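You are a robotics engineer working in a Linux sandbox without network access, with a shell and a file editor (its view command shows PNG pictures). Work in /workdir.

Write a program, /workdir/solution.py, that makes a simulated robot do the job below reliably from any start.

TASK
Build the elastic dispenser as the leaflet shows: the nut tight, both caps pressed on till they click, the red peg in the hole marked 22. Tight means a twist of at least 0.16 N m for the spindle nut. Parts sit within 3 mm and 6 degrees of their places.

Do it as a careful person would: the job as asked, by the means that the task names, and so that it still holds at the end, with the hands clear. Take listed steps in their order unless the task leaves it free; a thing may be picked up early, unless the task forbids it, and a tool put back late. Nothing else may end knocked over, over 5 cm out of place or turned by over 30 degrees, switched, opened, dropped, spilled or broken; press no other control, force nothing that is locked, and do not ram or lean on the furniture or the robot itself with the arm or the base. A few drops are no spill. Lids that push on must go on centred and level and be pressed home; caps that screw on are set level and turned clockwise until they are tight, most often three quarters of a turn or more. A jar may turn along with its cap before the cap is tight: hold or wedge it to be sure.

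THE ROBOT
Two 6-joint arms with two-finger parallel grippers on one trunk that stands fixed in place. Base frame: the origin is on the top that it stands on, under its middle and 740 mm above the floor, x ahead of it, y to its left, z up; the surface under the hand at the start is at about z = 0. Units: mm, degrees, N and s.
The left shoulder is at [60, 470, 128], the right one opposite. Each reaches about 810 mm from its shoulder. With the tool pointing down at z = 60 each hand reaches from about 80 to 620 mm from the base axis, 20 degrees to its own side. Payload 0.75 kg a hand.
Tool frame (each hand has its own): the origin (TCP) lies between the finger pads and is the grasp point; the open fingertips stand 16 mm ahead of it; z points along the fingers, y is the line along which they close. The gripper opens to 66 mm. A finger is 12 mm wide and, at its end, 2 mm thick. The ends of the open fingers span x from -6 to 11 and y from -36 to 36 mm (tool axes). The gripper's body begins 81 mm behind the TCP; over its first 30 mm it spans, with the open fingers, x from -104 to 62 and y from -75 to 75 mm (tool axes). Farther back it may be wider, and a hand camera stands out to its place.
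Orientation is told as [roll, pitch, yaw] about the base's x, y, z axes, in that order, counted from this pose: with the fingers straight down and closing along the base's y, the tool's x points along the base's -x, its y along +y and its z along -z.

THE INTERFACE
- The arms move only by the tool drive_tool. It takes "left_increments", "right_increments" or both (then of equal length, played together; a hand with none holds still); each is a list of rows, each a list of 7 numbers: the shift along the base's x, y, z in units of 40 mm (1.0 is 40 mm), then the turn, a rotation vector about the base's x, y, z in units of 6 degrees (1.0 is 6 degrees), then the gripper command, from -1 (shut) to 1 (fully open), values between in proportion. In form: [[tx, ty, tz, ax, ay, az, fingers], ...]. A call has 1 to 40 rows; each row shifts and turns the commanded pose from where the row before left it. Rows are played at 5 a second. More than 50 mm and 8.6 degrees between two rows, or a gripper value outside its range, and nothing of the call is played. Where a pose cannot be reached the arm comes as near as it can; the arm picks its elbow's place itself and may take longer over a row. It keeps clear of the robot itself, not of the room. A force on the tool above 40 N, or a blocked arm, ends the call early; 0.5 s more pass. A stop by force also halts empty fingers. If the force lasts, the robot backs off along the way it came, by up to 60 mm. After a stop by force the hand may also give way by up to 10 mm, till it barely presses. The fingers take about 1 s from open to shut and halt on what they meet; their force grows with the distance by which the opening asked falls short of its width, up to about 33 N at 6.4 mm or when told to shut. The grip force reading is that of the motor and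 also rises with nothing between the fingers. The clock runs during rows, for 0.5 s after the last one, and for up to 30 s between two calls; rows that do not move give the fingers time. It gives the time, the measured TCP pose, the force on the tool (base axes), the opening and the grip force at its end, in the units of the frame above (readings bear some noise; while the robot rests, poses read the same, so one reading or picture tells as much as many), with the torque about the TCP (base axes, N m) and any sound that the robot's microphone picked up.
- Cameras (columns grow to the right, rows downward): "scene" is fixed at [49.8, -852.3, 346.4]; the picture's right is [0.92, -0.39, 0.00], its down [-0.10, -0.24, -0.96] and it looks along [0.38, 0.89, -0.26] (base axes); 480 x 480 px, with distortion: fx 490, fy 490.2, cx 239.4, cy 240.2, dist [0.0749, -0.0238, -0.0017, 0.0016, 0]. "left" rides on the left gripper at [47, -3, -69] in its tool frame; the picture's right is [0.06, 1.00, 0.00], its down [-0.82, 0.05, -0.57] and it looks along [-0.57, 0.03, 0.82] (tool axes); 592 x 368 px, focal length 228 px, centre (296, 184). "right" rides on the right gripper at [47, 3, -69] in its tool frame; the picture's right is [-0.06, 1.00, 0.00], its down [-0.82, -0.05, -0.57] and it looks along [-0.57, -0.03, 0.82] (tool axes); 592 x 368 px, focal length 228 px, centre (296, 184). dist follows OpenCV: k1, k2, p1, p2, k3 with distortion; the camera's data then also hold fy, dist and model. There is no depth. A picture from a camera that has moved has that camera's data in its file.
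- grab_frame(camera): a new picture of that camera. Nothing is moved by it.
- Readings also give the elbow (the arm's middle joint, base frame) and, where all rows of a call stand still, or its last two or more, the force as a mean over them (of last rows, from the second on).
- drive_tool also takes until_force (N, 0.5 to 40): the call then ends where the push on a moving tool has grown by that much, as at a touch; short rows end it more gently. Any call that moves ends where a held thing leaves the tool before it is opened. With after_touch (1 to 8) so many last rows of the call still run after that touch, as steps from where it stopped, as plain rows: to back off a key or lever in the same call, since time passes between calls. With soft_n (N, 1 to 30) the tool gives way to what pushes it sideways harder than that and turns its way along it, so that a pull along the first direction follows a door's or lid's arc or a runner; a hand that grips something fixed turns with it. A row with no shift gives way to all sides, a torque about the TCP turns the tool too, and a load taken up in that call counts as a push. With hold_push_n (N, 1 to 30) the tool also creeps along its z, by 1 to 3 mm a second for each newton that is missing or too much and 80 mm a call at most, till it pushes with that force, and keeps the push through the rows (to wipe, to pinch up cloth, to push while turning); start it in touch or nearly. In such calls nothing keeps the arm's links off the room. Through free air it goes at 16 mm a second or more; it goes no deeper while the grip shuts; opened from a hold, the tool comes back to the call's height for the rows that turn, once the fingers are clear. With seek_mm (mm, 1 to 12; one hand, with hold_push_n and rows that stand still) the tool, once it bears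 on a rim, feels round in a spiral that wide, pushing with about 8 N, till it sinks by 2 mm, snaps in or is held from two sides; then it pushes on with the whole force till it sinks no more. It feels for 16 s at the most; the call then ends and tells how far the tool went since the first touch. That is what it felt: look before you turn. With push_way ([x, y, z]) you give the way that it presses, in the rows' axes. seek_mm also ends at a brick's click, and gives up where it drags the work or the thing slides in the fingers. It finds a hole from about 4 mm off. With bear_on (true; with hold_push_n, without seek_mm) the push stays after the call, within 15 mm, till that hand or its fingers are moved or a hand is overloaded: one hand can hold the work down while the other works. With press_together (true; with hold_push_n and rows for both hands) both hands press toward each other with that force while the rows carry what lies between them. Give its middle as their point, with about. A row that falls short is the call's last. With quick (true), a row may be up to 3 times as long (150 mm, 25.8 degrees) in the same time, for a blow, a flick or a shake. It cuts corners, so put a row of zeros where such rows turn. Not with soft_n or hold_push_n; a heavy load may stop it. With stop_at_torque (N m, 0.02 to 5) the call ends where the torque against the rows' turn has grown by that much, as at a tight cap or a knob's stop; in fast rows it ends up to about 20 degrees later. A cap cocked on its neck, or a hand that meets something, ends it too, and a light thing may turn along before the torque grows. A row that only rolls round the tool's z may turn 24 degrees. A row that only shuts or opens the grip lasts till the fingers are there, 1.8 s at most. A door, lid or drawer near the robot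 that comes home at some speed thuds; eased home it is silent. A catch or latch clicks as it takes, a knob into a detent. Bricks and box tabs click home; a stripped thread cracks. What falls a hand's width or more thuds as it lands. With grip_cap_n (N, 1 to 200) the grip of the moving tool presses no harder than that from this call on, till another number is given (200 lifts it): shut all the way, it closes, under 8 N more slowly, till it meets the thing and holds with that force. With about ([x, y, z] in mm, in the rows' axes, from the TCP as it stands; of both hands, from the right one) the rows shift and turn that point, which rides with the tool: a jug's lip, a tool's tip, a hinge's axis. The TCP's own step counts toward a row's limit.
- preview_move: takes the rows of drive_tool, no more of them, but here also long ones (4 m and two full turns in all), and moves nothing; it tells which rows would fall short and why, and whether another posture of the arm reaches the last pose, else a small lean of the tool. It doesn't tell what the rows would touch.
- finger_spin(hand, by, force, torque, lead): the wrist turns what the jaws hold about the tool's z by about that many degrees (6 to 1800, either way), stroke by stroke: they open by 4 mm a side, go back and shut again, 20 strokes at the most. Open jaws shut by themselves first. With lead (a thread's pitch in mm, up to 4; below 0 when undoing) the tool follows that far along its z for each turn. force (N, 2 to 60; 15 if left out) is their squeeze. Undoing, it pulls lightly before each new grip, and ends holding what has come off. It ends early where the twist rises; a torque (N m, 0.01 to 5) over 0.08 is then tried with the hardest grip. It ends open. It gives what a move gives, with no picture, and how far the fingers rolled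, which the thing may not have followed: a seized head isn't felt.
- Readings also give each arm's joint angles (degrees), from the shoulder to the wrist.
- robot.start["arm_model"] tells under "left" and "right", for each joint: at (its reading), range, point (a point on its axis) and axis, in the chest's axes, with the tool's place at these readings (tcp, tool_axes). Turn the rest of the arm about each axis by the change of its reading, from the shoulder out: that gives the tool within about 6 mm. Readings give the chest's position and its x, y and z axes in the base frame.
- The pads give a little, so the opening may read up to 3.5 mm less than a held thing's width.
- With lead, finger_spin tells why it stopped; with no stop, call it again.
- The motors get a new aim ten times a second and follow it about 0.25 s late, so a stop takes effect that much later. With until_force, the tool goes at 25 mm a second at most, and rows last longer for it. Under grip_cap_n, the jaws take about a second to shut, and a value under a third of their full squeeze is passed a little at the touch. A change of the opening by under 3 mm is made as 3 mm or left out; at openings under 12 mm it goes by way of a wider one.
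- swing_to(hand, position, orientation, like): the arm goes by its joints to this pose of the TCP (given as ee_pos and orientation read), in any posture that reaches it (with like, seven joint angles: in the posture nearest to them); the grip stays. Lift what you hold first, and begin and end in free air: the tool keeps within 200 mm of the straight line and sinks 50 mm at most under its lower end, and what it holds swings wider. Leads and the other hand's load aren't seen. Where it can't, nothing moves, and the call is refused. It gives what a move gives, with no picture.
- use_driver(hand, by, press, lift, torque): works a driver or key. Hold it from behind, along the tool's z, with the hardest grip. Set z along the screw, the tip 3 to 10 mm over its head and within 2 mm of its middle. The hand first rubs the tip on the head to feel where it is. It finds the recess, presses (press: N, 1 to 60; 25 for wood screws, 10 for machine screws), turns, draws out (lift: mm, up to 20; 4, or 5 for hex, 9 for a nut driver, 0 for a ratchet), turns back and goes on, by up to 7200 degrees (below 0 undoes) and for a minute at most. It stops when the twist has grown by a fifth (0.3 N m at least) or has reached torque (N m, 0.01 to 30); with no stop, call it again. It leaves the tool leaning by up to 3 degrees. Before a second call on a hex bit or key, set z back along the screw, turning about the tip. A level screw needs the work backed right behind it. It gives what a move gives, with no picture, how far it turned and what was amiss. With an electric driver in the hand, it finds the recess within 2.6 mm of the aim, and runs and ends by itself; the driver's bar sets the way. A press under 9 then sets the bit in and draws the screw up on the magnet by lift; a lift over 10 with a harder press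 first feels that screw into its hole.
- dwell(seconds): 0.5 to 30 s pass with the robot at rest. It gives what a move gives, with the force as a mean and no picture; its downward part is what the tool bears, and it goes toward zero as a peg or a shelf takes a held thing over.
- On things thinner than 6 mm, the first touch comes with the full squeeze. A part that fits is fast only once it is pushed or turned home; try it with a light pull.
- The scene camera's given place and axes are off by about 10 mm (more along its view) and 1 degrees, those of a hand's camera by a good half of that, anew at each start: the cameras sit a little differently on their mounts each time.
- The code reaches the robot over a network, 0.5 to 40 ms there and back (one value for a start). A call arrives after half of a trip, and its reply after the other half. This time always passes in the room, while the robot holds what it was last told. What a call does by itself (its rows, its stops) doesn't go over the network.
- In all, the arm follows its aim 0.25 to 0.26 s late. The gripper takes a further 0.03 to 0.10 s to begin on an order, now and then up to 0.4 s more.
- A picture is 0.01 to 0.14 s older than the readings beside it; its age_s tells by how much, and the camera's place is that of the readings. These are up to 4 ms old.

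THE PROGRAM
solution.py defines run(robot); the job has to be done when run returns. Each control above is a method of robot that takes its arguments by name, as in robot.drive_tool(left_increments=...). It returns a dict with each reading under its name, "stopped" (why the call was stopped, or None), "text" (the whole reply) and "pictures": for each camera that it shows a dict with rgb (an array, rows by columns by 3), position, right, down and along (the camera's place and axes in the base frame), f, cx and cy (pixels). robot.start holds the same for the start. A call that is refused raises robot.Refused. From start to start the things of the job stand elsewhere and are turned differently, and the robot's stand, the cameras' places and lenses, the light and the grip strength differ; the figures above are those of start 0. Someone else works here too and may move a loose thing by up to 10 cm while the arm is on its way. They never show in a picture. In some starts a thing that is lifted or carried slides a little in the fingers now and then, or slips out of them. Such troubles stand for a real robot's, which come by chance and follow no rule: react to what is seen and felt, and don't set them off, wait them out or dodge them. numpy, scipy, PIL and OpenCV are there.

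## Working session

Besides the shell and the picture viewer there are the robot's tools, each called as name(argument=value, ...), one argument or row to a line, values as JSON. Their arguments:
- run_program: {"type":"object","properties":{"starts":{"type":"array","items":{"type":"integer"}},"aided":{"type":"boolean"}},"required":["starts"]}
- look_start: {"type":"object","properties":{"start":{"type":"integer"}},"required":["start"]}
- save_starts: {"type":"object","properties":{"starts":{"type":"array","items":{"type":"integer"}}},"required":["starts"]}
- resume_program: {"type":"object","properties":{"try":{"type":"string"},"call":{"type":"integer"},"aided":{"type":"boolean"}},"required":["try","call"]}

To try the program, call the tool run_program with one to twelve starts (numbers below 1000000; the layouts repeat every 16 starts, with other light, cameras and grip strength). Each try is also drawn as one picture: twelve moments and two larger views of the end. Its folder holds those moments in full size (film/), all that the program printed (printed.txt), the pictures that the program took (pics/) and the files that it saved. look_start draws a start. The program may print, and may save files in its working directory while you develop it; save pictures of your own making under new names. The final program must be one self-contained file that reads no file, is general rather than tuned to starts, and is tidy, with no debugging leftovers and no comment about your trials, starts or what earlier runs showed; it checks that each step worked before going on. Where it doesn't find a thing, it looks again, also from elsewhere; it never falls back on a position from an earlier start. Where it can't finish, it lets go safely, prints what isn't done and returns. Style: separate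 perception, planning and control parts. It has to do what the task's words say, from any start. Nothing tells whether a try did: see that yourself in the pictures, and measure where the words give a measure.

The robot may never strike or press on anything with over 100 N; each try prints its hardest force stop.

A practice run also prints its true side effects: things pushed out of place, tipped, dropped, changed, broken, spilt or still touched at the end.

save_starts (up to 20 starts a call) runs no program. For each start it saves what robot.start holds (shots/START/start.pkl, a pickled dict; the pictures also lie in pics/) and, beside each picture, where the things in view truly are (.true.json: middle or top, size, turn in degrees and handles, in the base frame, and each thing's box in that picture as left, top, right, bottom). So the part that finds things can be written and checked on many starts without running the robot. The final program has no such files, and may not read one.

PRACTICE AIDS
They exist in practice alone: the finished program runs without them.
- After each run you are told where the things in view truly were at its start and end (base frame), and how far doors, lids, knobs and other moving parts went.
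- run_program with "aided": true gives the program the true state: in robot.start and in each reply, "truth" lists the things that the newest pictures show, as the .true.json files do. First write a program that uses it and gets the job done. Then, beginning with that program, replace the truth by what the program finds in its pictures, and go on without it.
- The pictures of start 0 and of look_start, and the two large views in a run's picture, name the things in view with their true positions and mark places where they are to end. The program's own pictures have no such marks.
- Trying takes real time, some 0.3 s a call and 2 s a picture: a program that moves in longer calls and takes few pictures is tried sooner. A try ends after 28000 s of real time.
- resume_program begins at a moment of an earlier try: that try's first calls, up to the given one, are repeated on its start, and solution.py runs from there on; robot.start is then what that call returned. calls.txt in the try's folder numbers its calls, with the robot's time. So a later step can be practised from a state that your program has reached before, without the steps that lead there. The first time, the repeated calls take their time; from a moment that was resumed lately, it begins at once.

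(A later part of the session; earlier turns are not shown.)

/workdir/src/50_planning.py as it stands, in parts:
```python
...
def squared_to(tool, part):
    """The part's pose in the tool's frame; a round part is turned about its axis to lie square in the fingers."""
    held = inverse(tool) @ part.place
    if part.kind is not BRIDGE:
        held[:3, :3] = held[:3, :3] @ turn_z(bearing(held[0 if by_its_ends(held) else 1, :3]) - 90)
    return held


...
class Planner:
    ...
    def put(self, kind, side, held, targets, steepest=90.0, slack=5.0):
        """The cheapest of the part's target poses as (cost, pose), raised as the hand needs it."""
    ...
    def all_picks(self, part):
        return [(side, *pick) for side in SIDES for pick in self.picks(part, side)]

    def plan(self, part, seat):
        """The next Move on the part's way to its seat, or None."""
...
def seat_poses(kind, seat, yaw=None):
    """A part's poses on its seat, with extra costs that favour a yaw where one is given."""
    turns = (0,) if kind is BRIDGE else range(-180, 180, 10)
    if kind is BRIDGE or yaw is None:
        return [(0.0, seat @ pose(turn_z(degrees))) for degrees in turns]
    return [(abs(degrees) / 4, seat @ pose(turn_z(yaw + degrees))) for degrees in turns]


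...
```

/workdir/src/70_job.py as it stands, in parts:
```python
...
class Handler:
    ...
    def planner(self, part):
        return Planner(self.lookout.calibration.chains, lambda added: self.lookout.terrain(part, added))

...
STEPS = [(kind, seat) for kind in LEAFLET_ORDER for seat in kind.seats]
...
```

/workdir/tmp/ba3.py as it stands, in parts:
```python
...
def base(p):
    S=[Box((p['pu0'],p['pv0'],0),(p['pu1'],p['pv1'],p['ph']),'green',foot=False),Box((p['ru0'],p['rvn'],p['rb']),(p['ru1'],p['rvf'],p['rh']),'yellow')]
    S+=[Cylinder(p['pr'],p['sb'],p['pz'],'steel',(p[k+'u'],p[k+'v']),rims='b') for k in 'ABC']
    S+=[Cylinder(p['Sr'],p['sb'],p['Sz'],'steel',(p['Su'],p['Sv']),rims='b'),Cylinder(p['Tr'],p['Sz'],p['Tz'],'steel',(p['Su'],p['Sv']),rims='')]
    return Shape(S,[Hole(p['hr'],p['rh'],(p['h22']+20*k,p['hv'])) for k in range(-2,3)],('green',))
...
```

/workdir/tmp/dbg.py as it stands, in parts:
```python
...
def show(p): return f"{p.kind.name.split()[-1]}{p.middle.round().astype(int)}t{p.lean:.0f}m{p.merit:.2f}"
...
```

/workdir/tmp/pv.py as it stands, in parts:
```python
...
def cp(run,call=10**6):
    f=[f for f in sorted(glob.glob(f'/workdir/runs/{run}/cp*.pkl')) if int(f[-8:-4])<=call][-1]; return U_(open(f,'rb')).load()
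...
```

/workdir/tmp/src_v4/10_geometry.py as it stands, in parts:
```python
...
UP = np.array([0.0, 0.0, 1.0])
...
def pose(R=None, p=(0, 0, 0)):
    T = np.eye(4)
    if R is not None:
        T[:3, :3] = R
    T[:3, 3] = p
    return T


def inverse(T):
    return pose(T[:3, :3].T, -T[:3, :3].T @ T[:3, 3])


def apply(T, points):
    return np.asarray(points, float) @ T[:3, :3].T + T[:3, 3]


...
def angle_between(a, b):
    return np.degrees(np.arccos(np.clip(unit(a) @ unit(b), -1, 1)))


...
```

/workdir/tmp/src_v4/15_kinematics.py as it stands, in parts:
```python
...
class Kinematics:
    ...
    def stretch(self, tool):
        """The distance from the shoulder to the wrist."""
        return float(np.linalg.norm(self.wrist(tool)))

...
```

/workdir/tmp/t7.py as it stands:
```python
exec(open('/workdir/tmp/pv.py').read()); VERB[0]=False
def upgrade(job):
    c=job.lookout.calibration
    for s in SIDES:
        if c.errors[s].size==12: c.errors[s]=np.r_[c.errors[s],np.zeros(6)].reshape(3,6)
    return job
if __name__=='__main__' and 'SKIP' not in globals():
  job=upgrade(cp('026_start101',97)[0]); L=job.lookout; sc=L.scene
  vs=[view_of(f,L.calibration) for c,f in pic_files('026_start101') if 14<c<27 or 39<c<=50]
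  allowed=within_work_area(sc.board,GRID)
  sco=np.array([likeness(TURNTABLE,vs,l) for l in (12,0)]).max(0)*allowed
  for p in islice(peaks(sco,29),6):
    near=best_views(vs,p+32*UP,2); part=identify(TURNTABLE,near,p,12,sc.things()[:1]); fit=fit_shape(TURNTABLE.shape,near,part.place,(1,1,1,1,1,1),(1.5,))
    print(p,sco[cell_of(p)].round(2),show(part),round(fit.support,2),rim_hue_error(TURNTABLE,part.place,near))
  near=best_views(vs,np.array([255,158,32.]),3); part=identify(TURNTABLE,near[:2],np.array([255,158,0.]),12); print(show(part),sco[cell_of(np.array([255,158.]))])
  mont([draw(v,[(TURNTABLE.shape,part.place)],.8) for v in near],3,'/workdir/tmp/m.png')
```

```bash
cd /workdir && sed -n 1,270p src/70_job.py
```

```text
# ----------------------------------------------------------------------------
# Control: looking about
# ----------------------------------------------------------------------------

WORK_MIDDLE = np.array([325.0, 0.0, 25.0])
# Distance, spin, outward and sideways lean, and the aim's shift toward the arm.
CALIBRATION_LOOKS = ((260, -130, 20, -10, 30), (200, -60, 15, 20, 70), (300, 0, 35, 0, 0),
                     (240, 120, 25, 10, 40), (220, 45, 10, -20, 60))
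# How far ahead, and how far to the arm's side of the base.
SURVEY_AIMS = ((470, 110), (480, 360), (320, 370), (220, 370), (220, 160), (345, 130))
# What tells one round of looks from the next: further distance, spin and shift to the side.
VARIATIONS = ((0, 0, 0), (-10, 20, -15), (15, -20, 25))


class Lookout:
    """Moves the hand cameras about and keeps the scene up to date."""

    def __init__(self, robot):
        self.calibration = Calibration()
        readings = dict(robot.start)
        self.arms = {side: Arm(robot, side, self.calibration, readings) for side in SIDES}
        self.scene, self.working, self.surveys = None, None, 0

    def terrain(self, without=None, added=None):
        things = self.scene.things(without) + ([(added.kind.shape, added.place)] if added else [])
        return Terrain(self.scene.board, things, self.scene.loose)

    def park(self, arm):
        if self.scene is None:
            arm.move(parking(arm.chain))
        else:
            arm.travel(parking(arm.chain), self.terrain())

    def use(self, side):
        """The arm of this side, with the other one out of its way."""
        if self.working not in (None, side):
            self.park(self.arms[self.working])
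        self.working = side
        return self.arms[side]

    def first_sight_of_base(self, arm):
        for shift in (0, -110, 110):
            tool = viewpoint(arm.chain, WORK_MIDDLE + (0, shift, 0), 350, -58 * arm.chain.sign, 10)
            if tool is not None:
                arm.move(tool)
                view = arm.look()
                fit = find_base(view, self.calibration.base)
                if fit is not None:
                    return view, fit.place
        raise Trouble("the base was not found")

    def calibrate(self, arm, variation):
        sign = arm.chain.sign
        view, guess = self.first_sight_of_base(arm)
        views, middle = [view], np.r_[guess[:2, 3], BOARD_TOP + 15]
        for distance, spin, outward, sideways, nearer in CALIBRATION_LOOKS:
            aim = middle + nearer * heading(bearing(arm.chain.shoulder - middle))
            tool = viewpoint(arm.chain, aim, distance + variation[0] / 2, sign * (spin + variation[1]), outward,
                             sign * sideways)
            if tool is not None:
                arm.move(tool)
                views.append(arm.look())
        if not self.calibration.learn(views):
            raise Trouble(f"the {arm.side} hand could not be placed by its pictures")
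        return views

    def scan(self, arm, variation):
        """Pictures of this arm's half of the table."""
        views, (farther, spin, shift) = [], variation
        for ahead, aside in SURVEY_AIMS:
            aim = np.array([ahead, self.calibration.base[1, 3] - arm.chain.sign * (aside + shift), 20.0])
            tool = viewpoint(arm.chain, aim, 290 + farther, spin - bearing(aim - arm.chain.shoulder))
            if tool is not None:
                if self.scene is None or views:
                    arm.move(tool)
                else:
                    arm.travel(tool, self.terrain())
                views.append(arm.look())
        return views

    def first_survey(self, variation):
        """Learns where hands and cameras truly are, and finds the board."""
        self.calibration.forget()
        self.working, views = "left", []
        for side in ("right", "left"):
            self.calibrate(self.use(side), variation)
            scanned = self.scan(self.arms[side], variation)
            for view in best_views(scanned, self.calibration.base[:3, 3], 2, 70):
                self.calibration.learn_base(view)
            views += scanned
        for view in views:
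            view.locate(self.calibration)
        board = find_board(views, self.calibration.base)
        if board is None:
            raise Trouble("the board was not found")
        for side in SIDES:
            self.calibration.greys[side][:] = board_colour([view for view in views if view.side == side], board)
        self.scene = Scene(board, self.calibration.base)
        return views

    def survey(self):
        """Looks over the whole table, each time from other places, for the base and the loose parts."""
        variation = VARIATIONS[self.surveys % len(VARIATIONS)]
        self.surveys += 1
        if self.scene is None:
            views = self.first_survey(variation)
        else:
            sides = sorted(SIDES, key=lambda side: side != self.working)
            views = [view for side in sides for view in self.scan(self.use(side), variation)]
        if not self.scene.follow_base(views):
            raise Trouble("the base was not found")
        self.scene.take_stock(views)

    def close_looks(self, point, size):
        """Two pictures of a point from different sides, by the arm that is nearer."""
        side = min(SIDES, key=lambda side: gap(point, self.arms[side].chain.shoulder) - 60 * (side == self.working))
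        arm, terrain, views = self.use(side), self.terrain(), []
        arm.asked = FULL_OPEN
        for spin, sideways in ((0, 22), (0, -12), (0, -25), (60, 10), (-60, -10), (0, 0)):
            tool = viewpoint(arm.chain, point, 160 + 0.8 * size, spin, 0, sideways * arm.chain.sign)
            if len(views) < 2 and tool is not None and terrain.rises(apply(tool, hand_points(FULL_OPEN)))[2] < -12:
                arm.travel(tool, terrain)
                views.append(arm.look())
        return views

    def inspect(self, part):
        """Looks at a loose part from near by and brings its place up to date."""
        views = self.close_looks(part.middle, part.kind.shape.radius)
        others = self.scene.things(part)
        level = apply(part.place, part.kind.shape.corners)[:, 2].min()
        seen = refit(part, views, others=others)
        if seen.merit < 0.85:
            seen = max(seen, identify(part.kind, views, part.middle, level, others), key=lambda seen: seen.merit)
        note(f"inspect {show(seen)}", 1)  #D
        if seen.merit == 0:
            [keep(view, [(part.kind.shape, seen.place)], "miss") for view in views]  #D
            raise Trouble(f"the {part.kind.name} is not where it was")
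        part.place = seen.place

    def check_seat(self, kind, seat):
        """The part that is on a seat's pin or in its hole and its height over the seat, or None and None."""
        views = self.close_looks(apply(self.scene.base, seat + kind.shape.height / 2 * UP), kind.shape.radius)
        if not self.scene.follow_base(views):
            raise Trouble("the base is not where it was")
        for view in views:
            seen = self.scene.base_near(view, seat)
            if seen is not None:
                view.camera = self.scene.base @ inverse(seen) @ view.camera
        part = self.scene.on_seat(kind, seat, views)
        note(f"seat {part and show(part)} {part and (apply(inverse(self.scene.base), part.place[:3, 3]) - seat).round(1)}", 1)  #D
        [keep(view, [(kind.shape, (part or self.scene.seated(kind, seat)).place), (BASE, self.scene.base)], "seat") for view in views]  #D
        return part, part and part.place[2, 3] - BOARD_TOP - seat[2]


# ----------------------------------------------------------------------------
# Control: handling the parts
# ----------------------------------------------------------------------------

HOVER = 10.0
SOFT_GRIP = 10.0
LIGHT_PUSH, HARDEST_PUSH = 15.0, 31.0
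THREAD_PITCH = 1.25
STROKE = 280.0
TIGHT_TWIST = 0.26


class Handler:
    """Picks parts, sets them on their seats, and makes them fast."""

    def __init__(self, lookout):
        self.lookout = lookout
        self.carried = None

    @property
    def scene(self):
        return self.lookout.scene

    def planner(self, part):
        return Planner(self.lookout.calibration.chains, lambda added: self.lookout.terrain(part, added))

    def pick(self, arm, part, tool):
        """Takes a part with the tool at this pose; gives its pose in the tool's frame."""
        kind, grip = part.kind, pose(p=GRIP_POINT)
        width = grip_width(kind, squared_to(tool, part))
        arm.asked = pick_opening(width)
        above = apply(part.place, kind.shape.corners)[:, 2].max() + 18 - (tool @ grip)[2, 3]
        arm.travel(shifted(tool, (above + 12) * UP), self.lookout.terrain())
        arm.move(shifted(tool, above * UP), pace=8)
        view = arm.look()
        seen = refit(part, [view], (4, 4, 1, 1, 1, 3), others=self.scene.things(part))
        note(f"above {show(seen)} moved {(seen.middle - part.middle).round(1)} arm {(arm.tool - tool)[:3, 3].round(1)}", 1)  #D
        if seen.merit == 0:
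            keep(view, [(kind.shape, seen.place)], "miss")  #D
            raise Trouble(f"the {kind.name} is not where it was")
        tool, part.place = shifted(tool, seen.middle - part.middle), seen.place
        if arm.lower(grip, tool @ grip, 6.0) > 4:
            raise Trouble(f"the fingers met something beside the {kind.name}")
        held = centred(squared_to(arm.tool, part), kind)
        note(f"at grasp {(arm.tool - tool)[:3, 3].round(1)}", 1)  #D
        arm.grip(0, SOFT_GRIP if kind is WASHER else 200.0)
        note(f"width {arm.opening} force {arm.reading('finger_force')}", 1)  #D
        if not arm.holds(width):
            raise Trouble(f"the fingers missed the {kind.name}")
        self.carried = (part, held, arm.tool)
        arm.rise(25)
        return held

    def let_go(self, arm, kind, held):
        self.carried = None
        arm.grip(release_opening(grip_width(kind, held)))
        arm.rise(kind.shape.height + 15)

    def set_down(self, arm, part, held, tool):
        """Sets the held part down with the tool at about this pose."""
        kind = part.kind
        arm.travel(shifted(tool, 22 * UP), self.lookout.terrain(part), apply(held, kind.shape.corners))
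        target = tool @ held
        seen = in_fingers(kind, arm.look(), held)
        if seen is not None:
            held = seen
            arm.move(shifted(target, 16 * UP) @ inverse(held), pace=6)
        arm.lower(held, target, 5.0)
        part.place = arm.tool @ held
        self.let_go(arm, kind, held)

    def hover(self, arm, part, held, seat):
        """Holds the part level over its seat; gives its poses in the fingers and when seated.

        The third result is how far above the seat the hand has to stop.
        """
        kind, planner = part.kind, self.planner(part)
        top = max(kind.entry, planner.bare.tight[cell_of(apply(self.scene.base, seat))] - BOARD_TOP)
        over, base, yaw = top - seat[2] + HOVER, self.scene.base, None
        for attempt in range(4):
            targets = seat_poses(kind, base @ pose(p=seat), yaw)
            target = planner.put(kind, arm.side, held, targets, STEEPEST_AT_SEAT + 10, 9.0)[1]
            if target is None:
                raise Trouble(f"the {kind.name} cannot be seated as it lies in the fingers")
            short = target[2, 3] - apply(base, seat)[2]
            tool = shifted(target, (over - short) * UP) @ inverse(held)
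            if attempt == 0:
                arm.travel(shifted(tool, 12 * UP), planner.bare, apply(held, kind.shape.corners))
            else:
                arm.move(shifted(tool, 8 * UP), pace=8)
            arm.move(tool, pace=6)
            view = arm.look()
            held = in_fingers(kind, view, held) if arm.holds(kind.width) else None
            if held is None:
                keep(view, [], "miss")  #D
                raise Trouble(f"the {kind.name} is not in the fingers as it should be")
            base = self.scene.base_near(view, seat, [(kind.shape, view.tool @ held)])
            keep(view, [(kind.shape, view.tool @ held), (BASE, self.scene.base if base is None else base)], "sight")  #D
            if base is None:
                raise Trouble("the base is not where it was")
            place = view.tool @ held
            yaw = 0.0 if kind is BRIDGE else bearing((inverse(base) @ place)[:3, 0])
            aim = base @ pose(turn_z(yaw), seat)
            note(f"hover {(place - aim)[:3, 3].round(1)} lean {angle_between(place[:3, 2], UP):.1f} yaw {wrap(bearing(place[:3, 0]) - bearing(aim[:3, 0])):.1f}", 1)  #D
            if angle_between(place[:3, 2], UP) < 1.8 + 0.4 * attempt and gap(place[:3, 3], aim[:3, 3]) < 4 + attempt:
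                return held, aim, short
        raise Trouble(f"the {kind.name} could not be held level")

    @staticmethod
    def enter(arm, held, aim, within):
        """Sets the held part down till it gets to the aim, a little aside after each miss; tells whether it did."""
        misses = []
        while arm.lower(held, shifted(aim, likeliest_offset(misses)), 3.0) > within:
            misses.append((arm.tool @ held - aim)[:3, 3])
            note(f"missed {misses[-1].round(1)}", 1)  #D
            if len(misses) == 5:
```

```bash
cd /workdir && sed -n 271,500p src/70_job.py
```

```text
                return False
            arm.rise(8)
        return True

    def insert(self, arm, part, held, seat):
        """Slides the held part onto its pin or into its hole as far as it goes lightly, and lets go."""
        kind = part.kind
        engaged = kind.entry - seat[2] - (3 if kind is NUT else 6)
        for _ in range(4):
            held, aim, short = self.hover(arm, part, held, seat)
            checkpoint(self, "hover " + kind.name, side=arm.side, part=part, held=held, aim=aim, seat=seat)  #D
            if not self.enter(arm, held, shifted(aim, engaged * UP), 1.5 if kind is NUT else 3.0):
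                continue
            note(f"entered {(arm.tool @ held - aim)[:3, 3].round(1)} F{arm.reading('contact_force').round()}", 1)  #D
            arm.lower(held, shifted(aim, (engaged - 1.5 if kind is NUT else max(short, 0.7)) * UP), 5.0, gain=0.0)
            note(f"down {(arm.tool @ held - aim)[:3, 3].round(1)} F{arm.reading('contact_force').round()}", 1)  #D
            view = arm.look()
            seen = in_fingers(kind, view, held, self.scene.things(part))
            keep(view, [(kind.shape, view.tool @ (held if seen is None else seen)), (BASE, self.scene.base)], "down")  #D
            if seen is not None and Part(kind, view.tool @ seen).lean < 9 and (view.tool @ seen - aim)[2, 3] < engaged + 3:
                return self.let_go(arm, kind, held)
            arm.rise(engaged + 12)
        raise Trouble(f"the {kind.name} would not go on")

    def bring(self, part, seat):
        """Takes a loose part to its seat, by way of other places where one grip cannot do it."""
        for _ in range(6):
            self.lookout.inspect(part)
            planner = self.planner(part)
            move = planner.plan(part, self.scene.base @ pose(p=seat))
            if move is None:
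                raise Trouble(f"there is no way to move the {part.kind.name}")
            note(f"plan {move.side} final {move.final} tilt {angle_between(move.pick[:3, 2], -UP):.0f} cost {move.cost:.1f}", 1)  #D
            arm = self.lookout.use(move.side)
            held = self.pick(arm, part, move.pick)
            if move.final:
                self.insert(arm, part, held, seat)
                self.scene.loose.remove(part)
                return
            target = planner.put(part.kind, arm.side, held, move.targets)[1]
            if target is None:
                raise Trouble(f"the {part.kind.name} cannot be set down as it lies in the fingers")
            self.set_down(arm, part, held, target @ inverse(held))
        raise Trouble(f"the {part.kind.name} did not get to its seat")

    @staticmethod
    def push(arm, force):
        """Presses straight down, harder and harder, till it clicks or the force is reached."""
        start, free, calm, clicks = arm.tool, arm.bias, arm.load, arm.clicks
        for _ in range(40):
            if arm.clicks > clicks or arm.load > min(force + calm, HARDEST_PUSH):
                break
            fix = 0.7 * turn_of(start[:3, :3] @ arm.tool[:3, :3].T)
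            shift = 0.7 * (start - arm.tool)[:3, 3] * (1, 1, 0) - 2.5 * UP
            arm.play([pose(turn(fix) @ arm.command[:3, :3], arm.command[:3, 3] + shift)])
            note(f"  push {(arm.tool - start)[:3, 3].round(1)} lean {angle_between(arm.tool[:3, 2], start[:3, 2]):.1f} F{arm.reading('contact_force').round()} clicks {arm.clicks}", 2)  #D
        arm.rest(free)

    def press_home(self, part, force):
        """Presses a cap or the peg down with the tips of the shut fingers."""
        top = apply(part.place, part.kind.shape.height * UP)
        side, tool = self.planner(None).press(top, self.lookout.working)
        arm = self.lookout.use(side)
        arm.asked = FULL_OPEN
        arm.travel(shifted(tool, 32 * UP), self.lookout.terrain(added=part))
        arm.move(shifted(tool, 20 * UP), pace=8)
        seen = refit(part, [arm.look()], (2, 2, 0.5, 0.3, 0.3, 0.3), others=self.scene.things())
        note(f"press {side} lean {angle_between(tool[:3, 2], -UP):.0f} {show(seen)} moved {(seen.middle - part.middle).round(1)}", 1)  #D
        if seen.merit == 0:
            raise Trouble(f"the {part.kind.name} is not where it was")
        arm.grip(0)
        arm.lower(FINGERTIPS, shifted(tool, seen.middle - part.middle + 1.5 * UP) @ FINGERTIPS, 3.5)
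        checkpoint(self, "press " + part.kind.name, side=arm.side, part=part)  #D
        self.push(arm, force)
        arm.rise(25)
        arm.grip(FULL_OPEN)

    def tighten(self, nut, seat):
        """Turns the nut down stroke by stroke, at the end in small steps, till the twist is there."""
        side, tool = self.planner(None).spinner(nut, STROKE)
        arm, held = self.lookout.use(side), inverse(tool) @ nut.place
        arm.asked = pick_opening(NUT.width)
        arm.travel(shifted(tool, 25 * UP), self.lookout.terrain(added=nut))
        foot = pose(p=held[:3, 3])
        arm.lower(foot, tool @ foot, 5.0)
        arm.rest()
        idle = []
        for _ in range(16):
            arm.spin(-STROKE / 2 - 6 - arm.chain.sign * arm.joints[5])
            arm.spin(6)
            idle.append(arm.reading("wrist_torque")[2])
            view = arm.look()
            nut = refit(nut, [view], (2, 2, 2, 0.3, 0.3, 0.3))
            if nut.merit == 0:
                keep(view, [(NUT.shape, nut.place)], "miss")  #D
                raise Trouble("the spindle nut is not where it was")
            for _ in range(2):
                arm.nudge(foot, pose((arm.tool @ foot)[:3, :3], nut.place[:3, 3]))
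            free_turn = 360 * (nut.place[2, 3] - BOARD_TOP - seat[2] - 2.2) / THREAD_PITCH
            arm.grip(0)
            note(f"stroke h {nut.place[2, 3] - BOARD_TOP - seat[2]:.1f} m{nut.merit:.2f} off {(apply(arm.tool, held[:3, 3]) - nut.place[:3, 3]).round(1)} lean {angle_between(arm.tool[:3, 2], -UP):.1f} F{arm.reading('contact_force').round()} w{arm.opening} idle {idle[-1]}", 1)  #D
            if not arm.holds(NUT.width):
                raise Trouble("the fingers missed the spindle nut")
            tight = self.stroke(arm, np.median(idle), free_turn)
            note(f"  turned off {(apply(arm.tool, held[:3, 3]) - nut.place[:3, 3]).round(1)} F{arm.reading('contact_force').round()} T{arm.reading('wrist_torque')[2]}", 1)  #D
            arm.grip(pick_opening(NUT.width))
            if tight:
                arm.rise(30)
                return
        raise Trouble("the spindle nut did not get tight")

    @staticmethod
    def stroke(arm, idle, free_turn):
        """Turns the nut on to the end of the stroke, in small steps past free_turn; tells whether it got tight."""
        start, twists = arm.chain.sign * arm.joints[5], [0.0]
        while np.mean(twists[-3:]) < TIGHT_TWIST:
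            angle, loaded = arm.chain.sign * arm.joints[5], twists[-1] > 0.09
            if angle > STROKE / 2 + (20 if loaded else -3) or len(twists) > 150:
                return False
            arm.spin(2.0 if loaded else np.clip(min(start + free_turn, STROKE / 2) - angle, 7, 35))
            twists.append(arm.reading("wrist_torque")[2] - idle)
            if twists[-1] > 0.06: note(f"  q6 {arm.joints[5]:.1f} twist {twists[-1]:.2f} w{arm.opening}", 2)  #D
        return True

    def make_safe(self):
        """Frees the working hand: what it still holds goes back to where it was taken from."""
        if self.lookout.working is not None:
            arm, carried, self.carried = self.lookout.arms[self.lookout.working], self.carried, None
            if carried is not None and arm.holds(grip_width(carried[0].kind, carried[1])):
                self.carried = carried
                arm.rise(15)
                self.set_down(arm, *carried)
            arm.grip(min(arm.opening + 12, FULL_OPEN))
            arm.rise(30)
            arm.grip(FULL_OPEN)


# ----------------------------------------------------------------------------
# Control: the job
# ----------------------------------------------------------------------------

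STEPS = [(kind, seat) for kind in LEAFLET_ORDER for seat in kind.seats]
SEATED_WITHIN = 2.2
ATTEMPTS = 8


class Job:
    def __init__(self, robot):
        self.lookout = Lookout(robot)
        self.handler = Handler(self.lookout)

    def loose_part(self, kind, seat, attempt):
        """The part to take for a seat: an upright one that is near, and another one if that has failed."""
        scene = self.lookout.scene
        parts = sorted((part for part in scene.loose if part.kind is kind),
                       key=lambda part: 3 * part.lean + gap(part.middle, apply(scene.base, seat)))
        if not parts:
            raise Trouble(f"no {kind.name} was found")
        return parts[attempt // 2 % len(parts)]

    def clicks(self):
        return sum(arm.clicks for arm in self.lookout.arms.values())

    def do_step(self, kind, seat, attempt, clicks):
        """Brings a part to its seat, unless it is there, makes it fast and sees that it is down.

        clicks is the number of clicks that were heard before this step.
        """
        scene = self.lookout.scene
        part, height = self.lookout.check_seat(kind, seat) if attempt else (None, None)
        if part is not None:
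            scene.loose = [other for other in scene.loose if other.kind is not kind or gap(other.middle, part.middle) > 8]
        if part is None or (height > SEATED_WITHIN and kind not in (NUT, CAP, PEG)):
            scene.loose += [part] * (part is not None)
            self.handler.bring(part or self.loose_part(kind, seat, attempt), seat)
            part, height = self.lookout.check_seat(kind, seat)
        if part is not None and kind in (NUT, CAP, PEG):
            checkpoint(self, "fasten " + kind.name, part=part, seat=seat)  #D
            if kind is NUT:
                self.handler.tighten(part, seat)
            else:
                self.handler.press_home(part, HARDEST_PUSH if kind is CAP and self.clicks() == clicks else LIGHT_PUSH)
            part, height = self.lookout.check_seat(kind, seat)
        if part is None or height > SEATED_WITHIN:
            raise Trouble(f"the {kind.name} is not down on its seat")
        if kind is CAP and self.clicks() == clicks and (attempt < 2 or height > 1):
            raise Trouble("the pin cap has not clicked")
        scene.fitted.append((kind, seat))

    def assemble(self):
        """Goes through the steps in their order; gives those that are not done."""
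        for number, (kind, seat) in enumerate(STEPS):
            if self.lookout.scene and number < len(self.lookout.scene.fitted): continue  #D
            checkpoint(self, kind.name)  #D
            clicks = self.clicks()
            for attempt in range(ATTEMPTS):
                try:
                    if attempt:
                        self.handler.make_safe()
                    if attempt or self.lookout.scene is None:
                        self.lookout.survey()
                    self.do_step(kind, seat, attempt, clicks)
                    break
                except Trouble as trouble:
                    print(f"{kind.name}: {trouble}")
                    note(f"TROUBLE {trouble}", 1)  #D
            else:
                return STEPS[number:]
        return []

    def withdraw(self):
        """Lets go and takes the hands clear."""
        for _ in range(3):
            try:
                self.handler.make_safe()
                if self.lookout.working is not None:
                    self.lookout.park(self.lookout.arms[self.lookout.working])
                return
            except Trouble as trouble:
                print(trouble)


def run(robot):
    job = Job(robot)
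    left = job.assemble()
    job.withdraw()
    print("Not done: " + ", ".join(kind.name for kind, _ in left) if left else "The dispenser is built.")
```

```bash
cd /workdir && cat tmp/t15.py | head -60; cat tmp/pv.py; cat tmp/sm.py; cat tmp/tr.sh; ls runs/029 runs/029/* | head -40
```

```text
SKIP=1
exec(open('/workdir/tmp/t7.py').read())
def case(run,c,calls,kind,pt,level):
    job=upgrade(cp(run,c)[0]); L=job.lookout; sc=L.scene
    vs=[view_of(f,L.calibration,66) for n,f in pic_files(run) if n in calls]
    sc.follow_base(vs)
    sc.loose=[p for p in sc.loose if p.kind is not kind]
    part=identify(kind,vs,np.array(pt,float),level,sc.things()); sc.loose.append(part); print(run,show(part),'in base',apply(inverse(sc.base),part.middle))
    return job,part
CASES=[case('026_start105',743,(831,833),PEG,(352,-54,0),26),case('029_start178',720,(871,873),ROLLER,(388,-65,0),26),case('029_start183',775,(810,812),ROLLER,(324,94,0),26)]
def tight(job,part,gapw,slack):
    pl=job.handler.planner(part); kind=part.kind; axis=part.place[:3,2]; standing=abs(axis[2])>.7; along=bearing(axis); out=[]
    ways=[(kind.width,kind.grip,y) for y in YAWS] if standing else [(kind.width,h,along+y) for y in (0,180) for h in (kind.grip,kind.grip-6,kind.grip+6)]+[(kind.shape.height,kind.shape.height/2,along+y) for y in (90,-90)]
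    wp=pl.terrain(part)
    for side,tilt,(w,h,yaw) in product(SIDES,TILTS,ways):
        R=tool_turn(yaw,tilt); tool=pose(R,apply(part.place,h*UP)-R@GRIP_POINT)
        c,r=placing_cost(pl.chains[side],tool,[(wp,pl.hand(w+gapw)),(pl.bare,pl.hand(w))],slack)
        if c<np.inf: out.append((round(c,1),side[0],tilt,w,h,round(yaw),round(r,1)))
    return sorted(out)[:2]
def shove(job,part,depth):
    pl=job.handler.planner(part); wp=pl.terrain(part); corners=apply(part.place,part.kind.shape.corners); top,floor=corners[:,2].max(),corners[:,2].min(); out=[]
    for way in range(0,360,20):
        d=heading(way)
        if any(pl.bare.rises(corners+s*d)[0]>3+(s<12)*100 for s in (12,18,25)): continue
        for side,yaw,tilt in product(SIDES,range(0,360,30),(0,15,30)):
            R=tool_turn(yaw,tilt)
            for back in (9,11,13,15,18,22):
                tool=pose(R,np.r_[(part.middle-back*d)[:2],top-depth]-R@FINGERTIPS[:3,3])
                c=placing_cost(pl.chains[side],tool,[(wp,pl.hand(0)),(pl.bare,pl.hand(0)+R.T@(12*d)),(pl.bare,pl.hand(0)+R.T@(25*d))],0)[0]
                if c<np.inf: out.append((round(c,1),side[0],way,yaw,tilt,back)); break
    return sorted(out)[:2]
if __name__=='__main__':
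  for job,part in CASES:
    print(show(part))
    for g,s in ((16,5),(16,12),(9,5),(9,12)): print('  pick',g,s,tight(job,part,g,s))
    for d in (3,5): print('  shove',d,shove(job,part,d))
# views from a run's pics folder
exec(open('/workdir/tmp/dev.py').read()); exec(open('/workdir/tmp/dbg.py').read())
from PIL import Image
def note(t,level=1):
    if VERB[0]: print(t)
VERB=[True]
def cp(run,call=10**6):
    f=[f for f in sorted(glob.glob(f'/workdir/runs/{run}/cp*.pkl')) if int(f[-8:-4])<=call][-1]; return U_(open(f,'rb')).load()
def pic_files(run):
    fs=glob.glob(f'/workdir/runs/{run}/pics/*_left.png')+glob.glob(f'/workdir/runs/{run}/pics/*_right.png')
    fs=[f for n,f in sorted((int(os.path.basename(f).split('_')[0]),f) for f in fs) if n>0]
    cs=[int(l.split()[0]) for l in open(f'/workdir/runs/{run}/calls.txt') if 'grab_frame' in l]
    return list(zip(cs[::-1],fs[::-1]))[::-1]
def view_of(f,cal,opening=66.0):
    side='left' if 'left' in os.path.basename(f) else 'right'; j=json.load(open(f[:-4]+'.json')); j['rgb']=np.asarray(Image.open(f).convert('RGB'))
    tool=camT(j)@inverse(camera_mount(side)); return HandView(j,side,cal.chains[side].backward(tool),opening,cal)
def views_at(run,calls,cal,opening=66.0):
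    return [view_of(f,cal,opening) for n,f in pic_files(run) if n in calls]
import sys,re,glob
for d in sorted(sum((glob.glob(f'/workdir/runs/{a}*') for a in sys.argv[1:]),[])):
    L=open(d+'/dbg.txt').read().splitlines()
    tw=[float(re.search(r'twist (\S+)',l)[1]) for l in L if ' q6 ' in l][-3:]
    seats=[(m[1],float(m[2]),float(m[3])) for l in L for m in [re.search(r'seat (\w+)\[.*m(\S+) \[.* (\S+?) *\]$',l)] if m]
    last={}
    for k,m,h in seats: last[k]=h
    f=lambda pat:[float(m[1]) for l in L for m in [re.search(pat,l)] if m]
    big=max([abs(float(x)) for l in L for m in [re.search(r'F\[(.*?)\]',l)] if m for x in m[1].split()])
    print(d.split('/')[-1],'twist',tw,'snaps',sum('snap' in l for l in L),'sounds',set(re.findall(r"heard: (\w+)",' '.join(L)))-{'snap'},'miss',sum(' missed' in l for l in L),'hov',sum(' hover [' in l for l in L),'relay',sum('final False' in l for l in L),
      f"| minmerit seat {min(m for k,m,h in seats):.2f} insp {min([x for x in f(r'inspect .*m(\S+)$') if x>0]):.2f} above {min([x for x in f(r'above .*m(\S+) moved') if x>0]):.2f} fing {min(f(r'in fingers s(\S+)')):.2f} base {min(f(r'base near s(\S+)')):.2f} | h {max(last.values()):.1f} F{big:.0f} cpu {f(r'cpu (\d+)')[-1]:.0f}")
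    for l in L:
        if 'TROUBLE' in l: print('     ',l[:110])
#!/bin/bash
# usage: tr.sh run [context] : lines before each trouble
grep -v "  lower\|  q6\|  push\|stock" runs/$1/dbg.txt | cut -c1-130 | grep -B${2:-3} TROUBLEls: cannot access 'runs/029': No such file or directory
ls: cannot access 'runs/029/*': No such file or directory
```

```bash
cd /workdir && cat tmp/ed.py; cat tmp/pl1.py; cat tmp/drop.py; cat tmp/res.sh tmp/r1.py
```

```text
def sub(path, old, new):
    s=open(path).read(); assert s.count(old)==1, (path, s.count(old), old[:70]); open(path,'w').write(s.replace(old,new))
def between(path, a, b, new):
    s=open(path).read(); i=s.index(a); j=s.index(b,i) if b else len(s); open(path,'w').write(s[:i]+new+s[j:])
S,K,V,C,PT,SC,P,A,J=[f'/workdir/src/{n}.py' for n in ('20_shapes','21_kit','30_vision','32_calibration','40_parts','45_scene','50_planning','60_arm','70_job')]
exec(open('/workdir/tmp/dev.py').read())
NM=dict(zip(('brake washer','reel turntable','elastic roll','reel cover','spindle nut','guide roller','bridge plate','pin cap','length peg'),LEAFLET_ORDER))
def truth_of(n):
    T=[]
    for f in glob.glob(f'/workdir/shots/{n%16}/pics/*.true.json'):
        for t in json.load(open(f))['things']:
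            if not any(t['name']==u['name'] and t['centre']==u['centre'] for u in T): T.append(t)
    return T
chains={s:Kinematics(s) for s in SIDES}
for n in map(int,sys.argv[1:]):
    tr=truth_of(n); g=lambda nm:[t for t in tr if t['name']==nm][0]
    b=g('dispenser kit board'); board=pose(turn_z(b['yaw']+90),[*b['centre'][:2],0]); b=g('dispenser base'); base=pose(turn_z(b['yaw']),[*b['centre'][:2],12])
    loose=[]
    for t in tr:
        if t['name'] in NM:
            k=NM[t['name']]; R=turn_z(t['yaw'])@(FLIP if t['tilt']>90 else np.eye(3))
            loose.append(Part(k,pose(R,np.array(t['centre'])-R[:,2]*k.shape.height/2*1.0)))
            if t['tilt']<3: loose[-1].place[2,3]=t['foot_top_z'][0]
    fitted=[]; print(n,'base',b['centre'],b['yaw'],len(loose),end=': ')
    for kind in LEAFLET_ORDER:
        for seat in kind.seats:
            c=[p for p in loose if p.kind is kind]
            if not c: print('MISSING',kind.name,end='; '); continue
            part=c[0]; loose.remove(part); S=base@pose(p=seat)
            for step in range(4):
                t0=time.time()
                terrain=lambda p:Terrain(board,[(BASE,base)]+[(q.kind.shape,q.place) for q in loose+fitted+([p] if p else [])],loose+[part])
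                P=Planner(chains,terrain); m=P.plan(part,S)
                if m is None: print(kind.name.split()[-1],'NONE',end='; '); break
                held=squared_to(m.pick,part); c,put=P.put(kind,m.side,held,m.targets); T=put@inverse(held)
                print(f"{kind.name.split()[-1][:4]}{'' if m.final else '*'+str(put[:2,3].round().astype(int))} {m.side[0]} {angle_between(m.pick[:3,2],-UP):.0f}/{angle_between(T[:3,2],-UP):.0f} c{m.cost:.1f}"+(f" {time.time()-t0:.0f}s" if time.time()-t0>3 else ''),end='; ')
                if m.final: break
                part=Part(kind,put)
                if part.lean>135: part=Part(kind,resting(kind,FLIP,np.r_[part.middle[:2],12]))
                elif part.lean>60: 
                    R=turn_z(bearing(put[:3,2]))@turn([0,np.pi/2,0]); part=Part(kind,pose(R,np.r_[part.middle[:2],12+kind.shape.radius]-R[:,2]*kind.shape.height/2))
                else: part=Part(kind,pose(turn_z(bearing(put[:3,0])),np.r_[part.middle[:2],12]))
            fitted.append(Part(kind,S))
    print()
ATTEMPTS=5
DROP=dict(rng=None,plan=None,n=0,done=set())
class Dropper(Spy):
    def drive_tool(s,**k):
        job=DBG['job']; c=job.handler.carried; key=[n for n in k if n.endswith('increments')][0]; rows=k[key]; step=len(job.lookout.scene.fitted) if job.lookout.scene else 0
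        call=Spy.__getattr__(s,'drive_tool')
        if c is None or step in DROP['done']: DROP['n']=0; return call(**k)
        DROP['n']+=1
        if DROP['n']==1: DROP['plan']=DROP['rng'].choice([2,3,0],p=PROB if c[0].kind.shape.radius<15 else PROB_BIG)
        if DROP['plan']==0: DROP['done'].add(step)
        if DROP['n']!=DROP['plan']: return call(**k)
        DROP['done'].add(step); at=int(DROP['rng'].integers(0,max(len(rows)-2,1)))
        rows=[list(r) for r in rows[:at+2]]
        for r in rows[at:]: r[6]=min(1.0,2*(c[0].kind.width+14)/66-1)
        r=dict(call(**{key:rows})); r['stopped']='TEST DROP'; note(f"DROP {c[0].kind.name} call {DROP['n']} row {at}/{len(k[key])} at {np.round(r[key[:-10]+'ee_pos'])}",1)
        return r
PROB=(.75,.2,.05); PROB_BIG=(.5,.15,.35)
def run(robot):
    DROP['rng']=np.random.default_rng(int(abs(robot.start['left_ee_pos'][0]*1000+robot.start['pictures']['left']['rgb'].sum())))
    DBG['robot']=robot=Dropper(robot); DBG['job']=job=Job(robot)
    try:
        left=job.assemble(); job.withdraw(); note(f"END left {len(left)}",0); checkpoint(job,'end')
    except Exception: note(traceback.format_exc(),0)
#!/bin/bash
# usage: res.sh run call stop [script]
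printf "CP='/workdir/runs/$1/cp%04d.pkl'\nSTOP='$3' or None\n" $2 > /workdir/tmp/cfg.py
cd /workdir; python build.py tmp/dbg.py tmp/cfg.py ${4:-tmp/r1.py}
def run(robot):
    job,x=restore(robot,CP); DBG['stop']=STOP
    try: left=job.assemble(); job.withdraw(); note(f"END left {len(left)}",0)
    except SystemExit: pass
    except Exception: note(traceback.format_exc(),0)
```

```bash
cd /workdir && cat tmp/t7.py | head -30; grep -n -B8 -A3 "cannot be seated" runs/029_start187/dbg.txt | grep -v "lower" | cut -c1-150 | head -50; echo; grep -v "  lower\|  q6\|  push" runs/029_start178/dbg.txt | cut -c1-190 | tail -32
```

```text
exec(open('/workdir/tmp/pv.py').read()); VERB[0]=False
def upgrade(job):
    c=job.lookout.calibration
    for s in SIDES:
        if c.errors[s].size==12: c.errors[s]=np.r_[c.errors[s],np.zeros(6)].reshape(3,6)
    return job
if __name__=='__main__' and 'SKIP' not in globals():
  job=upgrade(cp('026_start101',97)[0]); L=job.lookout; sc=L.scene
  vs=[view_of(f,L.calibration) for c,f in pic_files('026_start101') if 14<c<27 or 39<c<=50]
  allowed=within_work_area(sc.board,GRID)
  sco=np.array([likeness(TURNTABLE,vs,l) for l in (12,0)]).max(0)*allowed
  for p in islice(peaks(sco,29),6):
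    near=best_views(vs,p+32*UP,2); part=identify(TURNTABLE,near,p,12,sc.things()[:1]); fit=fit_shape(TURNTABLE.shape,near,part.place,(1,1,1,1,1,1),(1.5,))
    print(p,sco[cell_of(p)].round(2),show(part),round(fit.support,2),rim_hue_error(TURNTABLE,part.place,near))
  near=best_views(vs,np.array([255,158,32.]),3); part=identify(TURNTABLE,near[:2],np.array([255,158,0.]),12); print(show(part),sco[cell_of(np.array([255,158.]))])
  mont([draw(v,[(TURNTABLE.shape,part.place)],.8) for v in near],3,'/workdir/tmp/m.png')
194-372 at grasp [-0.7 -0.   0.3]
195-373 width 37.6 force 30.8
196-377   in fingers s0.90 n96 turn[ 0.1 -4.6 -0. ] shift[-2.2  0.   1.5]
197-377   base near s0.95 n84 d[-0.3  0.5 -0.2]
198-377 hover [ 1.4  0.6 14. ] lean 3.8 yaw -0.0
199:377 TROUBLE the spindle nut cannot be seated as it lies in the fingers
200-380   in fingers s0.91 n96 turn[ 0.3 -0.9 -0.2] shift[-1.1 -0.1 -0. ]
--
232-444 down [-0.1 -0.2 15. ] F[-3. -5. -1.]
233-445   in fingers s0.91 n99 turn[ 0.1 -3.  -0.1] shift[-0.6  0.1  0.9]
234-449   in fingers s0.90 n98 turn[ 0.1 -3.2 -0.1] shift[-0.7  0.   1.1]
235-449   base near s0.98 n84 d[-0.3  0.1 -0.2]
236-449 hover [ 1.6 -0.6 20.4] lean 2.6 yaw -0.0
237:449 TROUBLE the spindle nut cannot be seated as it lies in the fingers
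238-452   in fingers s0.92 n98 turn[ 0.3 -0.3 -0.2] shift[ 0.4 -0.1 -0.4]

873 TROUBLE there is no way to move the guide roller
901 base s0.95 n505 [-0.4 -0.3  0.7] s0.92 n489 [-0.2 -0.5  0.6] s0.98 n547 [-0.7 -0.6  0.1] s0.99 n464 [-0.8 -0.4  0.1]
901 stock plate[ 253 -275   26]t0m1.00 roller[499  22  24]t1m1.05 roller[394 -61  22]t2m0.67 cap[ 317 -403    8]t1m0.91 cap[ 354 -348   20]t1m0.91 peg[ 453 -214   29]t1m0.93
906 base s0.88 n406 [0.8 0.4 1.1] s0.87 n339 [0.4 0.7 0.4]
906   base near s0.88 n407 d[ 0.1 -0.2  0.9]
906   base near s0.88 n345 d[-0.2  0.1  0.5]
906 seat None None
910 inspect roller[500  23  23]t0m1.10
910 plan right final True tilt 24 cost 6.8
913 above roller[500  23  23]t0m1.09 moved [0.  0.3 0.4] arm [-2.2 -1.  24.9]
918 at grasp [-0.1 -0.7  0.2]
919 width 19.5 force 25.9
921 DROP guide roller call 2 row 7/13 at [407. -53. 113.]
921 TROUBLE the right arm was stopped: TEST DROP
949 base s0.93 n622 [-0.5 -0.5  0.8] s0.96 n576 [-0.7 -0.4  0.1] s0.90 n267 [-0.6 -0.7  0.2] s0.98 n502 [-0.8 -0.9 -0.1]
949 stock plate[ 253 -275   27]t0m1.00 roller[433 -31  24]t1m1.06 cap[ 318 -403    7]t1m0.93 cap[ 354 -347   19]t0m0.93 peg[ 454 -214   28]t0m0.91 roller[387 -65  38]t0m1.06
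954 base s0.89 n413 [0.6 0.7 1.2] s0.87 n336 [0.2 0.6 0.1]
954   base near s0.89 n413 d[ 0.2 -0.   0.9]
954   base near s0.87 n337 d[-0.3 -0.1  0.2]
954 seat None None
958 inspect roller[433 -30  24]t0m1.06
958 TROUBLE there is no way to move the guide roller
986 base s0.98 n491 [-0.2 -0.9  0.6] s0.99 n468 [-0.5 -1.5 -0.1] s0.87 n340 [-0.5 -0.4  1. ] s0.73 n205 [-0.1  0.5  1.3]
986 stock plate[ 253 -276   26]t0m1.00 roller[433 -31  24]t1m1.05 roller[391 -62  26]t1m0.72 cap[ 353 -348   21]t1m0.95 cap[ 318 -404    7]t1m0.90 peg[ 453 -214   29]t0m0.96
991 base s0.93 n436 [0.5 0.6 1.1] s0.87 n340 [0.1 0.7 0.2]
991   base near s0.94 n437 d[ 0.2 -0.1  0.9]
991   base near s0.87 n340 d[-0.3  0.   0.3]
991 seat None None
995 inspect roller[388 -64  38]t1m1.05
995 TROUBLE there is no way to move the guide roller
999 END left 6
999 == end  clock 2073.6 cpu 470
```

```bash
cd /workdir && export OMP_NUM_THREADS=1 OPENBLAS_NUM_THREADS=1 && cat > tmp/t16.py <<'E'
SKIP=1
exec(open('/workdir/tmp/t7.py').read())
job=cp('029_start178')[0]; L=job.lookout; sc=L.scene
print([ (k.name,s) for k,s in sc.fitted][-2:]); print([ (show(p),apply(inverse(sc.base),p.middle).round()) for p in sc.loose])
kind,seat=STEPS[len(sc.fitted)]; print(kind.name,seat)
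for part in sc.loose:
    if part.kind is kind:
        pl=job.handler.planner(part); picks=pl.all_picks(part); print(show(part),len(picks),[(s,round(c,1),round(angle_between(t[:3,2],-UP))) for s,c,t in picks])
        seated=seat_poses(kind,sc.base@pose(p=seat))
        for s,c,t in picks:
            print('   ',s,round(angle_between(t[:3,2],-UP)),pl.put(kind,s,squared_to(t,part),seated,55)[0],pl.put(kind,s,squared_to(t,part),seated,55,30)[0])
        m=pl.plan(part,sc.base@pose(p=seat)); print(m and (m.cost,m.final))
job=cp('029_start187',372)[0]; L=job.lookout; sc=L.scene
kind,seat=STEPS[len(sc.fitted)]; print(kind.name,seat, apply(sc.base,seat))
part=[p for p in sc.loose if p.kind is kind][0]; pl=job.handler.planner(part); print(show(part))
seated=seat_poses(kind,sc.base@pose(p=seat))
for s,c,t in pl.all_picks(part):
    c2,T=pl.put(kind,s,squared_to(t,part),seated,55)
    print(s,round(c,1),round(angle_between(t[:3,2],-UP)),round(pl.chains[s].stretch(t)),round(c2,1),T is not None and round(pl.chains[s].stretch(T@inverse(squared_to(t,part)))))
E
python tmp/t16.py; grep -n "plan \|inspect nut" runs/029_start187/dbg.txt | sed -n 1,30p
```

```text
[('spindle nut', array([-90. ,  19. ,  61.5])), ('guide roller', array([45., 13., 14.]))]
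[('plate[ 253 -276   26]t0m1.00', array([ 268., -100.,   14.])), ('roller[433 -31  24]t1m1.05', array([31., 89., 12.])), ('roller[388 -64  38]t1m0.72', array([62., 42., 26.])), ('cap[ 353 -348   21]t1m0.95', array([344.,  -3.,   9.])), ('cap[ 318 -404    7]t1m0.90', array([399., -41.,  -5.])), ('peg[ 453 -214   29]t0m0.96', array([215., 102.,  17.]))]
guide roller [75. 35. 14.]
roller[433 -31  24]t1m1.05 7 [('left', np.float64(5.9), 17), ('left', np.float64(4.6), 21), ('right', np.float64(2.4), 1), ('right', np.float64(1.6), 9), ('right', np.float64(2.2), 17), ('right', np.float64(1.6), 11), ('right', np.float64(2.6), 21)]
    left 17 inf 8.72901835977095
    left 21 inf 9.75609480140341
    right 1 inf 4.1285129464688755
    right 9 3.3165705691839253 3.3165705691839253
    right 17 3.4382747914028755 3.4382747914028755
    right 11 inf 4.469602921234875
    right 21 inf 8.079289233241722
(np.float64(4.900522662790708), True)
roller[388 -64  38]t1m0.72 0 []
None
spindle nut [-90.   19.   61.5] [373.04  63.35  73.5 ]
nut[ 339 -272   17]t4m1.12
right 0.7 4 366 inf False
right 0.9 4 347 inf False
right 1.6 12 328 2.3 585
right 2.5 21 321 1.3 556
right 3.7 29 309 2.1 528
right 5.0 37 298 3.9 521
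right 6.3 42 367 4.9 525
right 1.1 6 339 inf False
right 1.9 17 326 2.6 571
right 3.1 27 310 2.5 547
right 4.3 38 472 3.2 533
right 5.8 37 255 4.1 519
5:54 plan left final True tilt 8 cost 2.7
23:102 plan left final True tilt 0 cost 1.0
33:142 plan left final True tilt 0 cost 1.2
73:184 plan left final True tilt 0 cost 2.2
91:232 plan left final True tilt 1 cost 2.2
131:275 plan right final True tilt 16 cost 3.5
149:323 plan left final True tilt 11 cost 2.0
187:365 inspect nut[ 339 -272   19]t5m1.09
188:365 plan right final True tilt 11 cost 3.4
211:424 inspect nut[ 340 -271   18]t4m1.08
212:424 plan right final True tilt 12 cost 3.4
249:496 inspect nut[ 340 -270   18]t5m1.09
250:496 plan right final True tilt 11 cost 3.4
343:750 plan right final True tilt 16 cost 3.0
361:798 plan right final True tilt 16 cost 2.5
397:836 plan right final True tilt 1 cost 1.6
415:885 plan left final True tilt 24 cost 5.5
454:927 plan right final False tilt 20 cost 15.6
473:976 plan right final False tilt 32 cost 13.3
496:1036 plan right final True tilt 1 cost 1.0
531:1073 plan right final True tilt 0 cost 2.9
548:1120 plan right final True tilt 0 cost 2.2
576:1150 plan right final True tilt 0 cost 2.1
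627:1206 plan right final True tilt 0 cost 2.2
645:1254 plan right final True tilt 0 cost 2.1
692:1306 plan right final True tilt 8 cost 0.9
```

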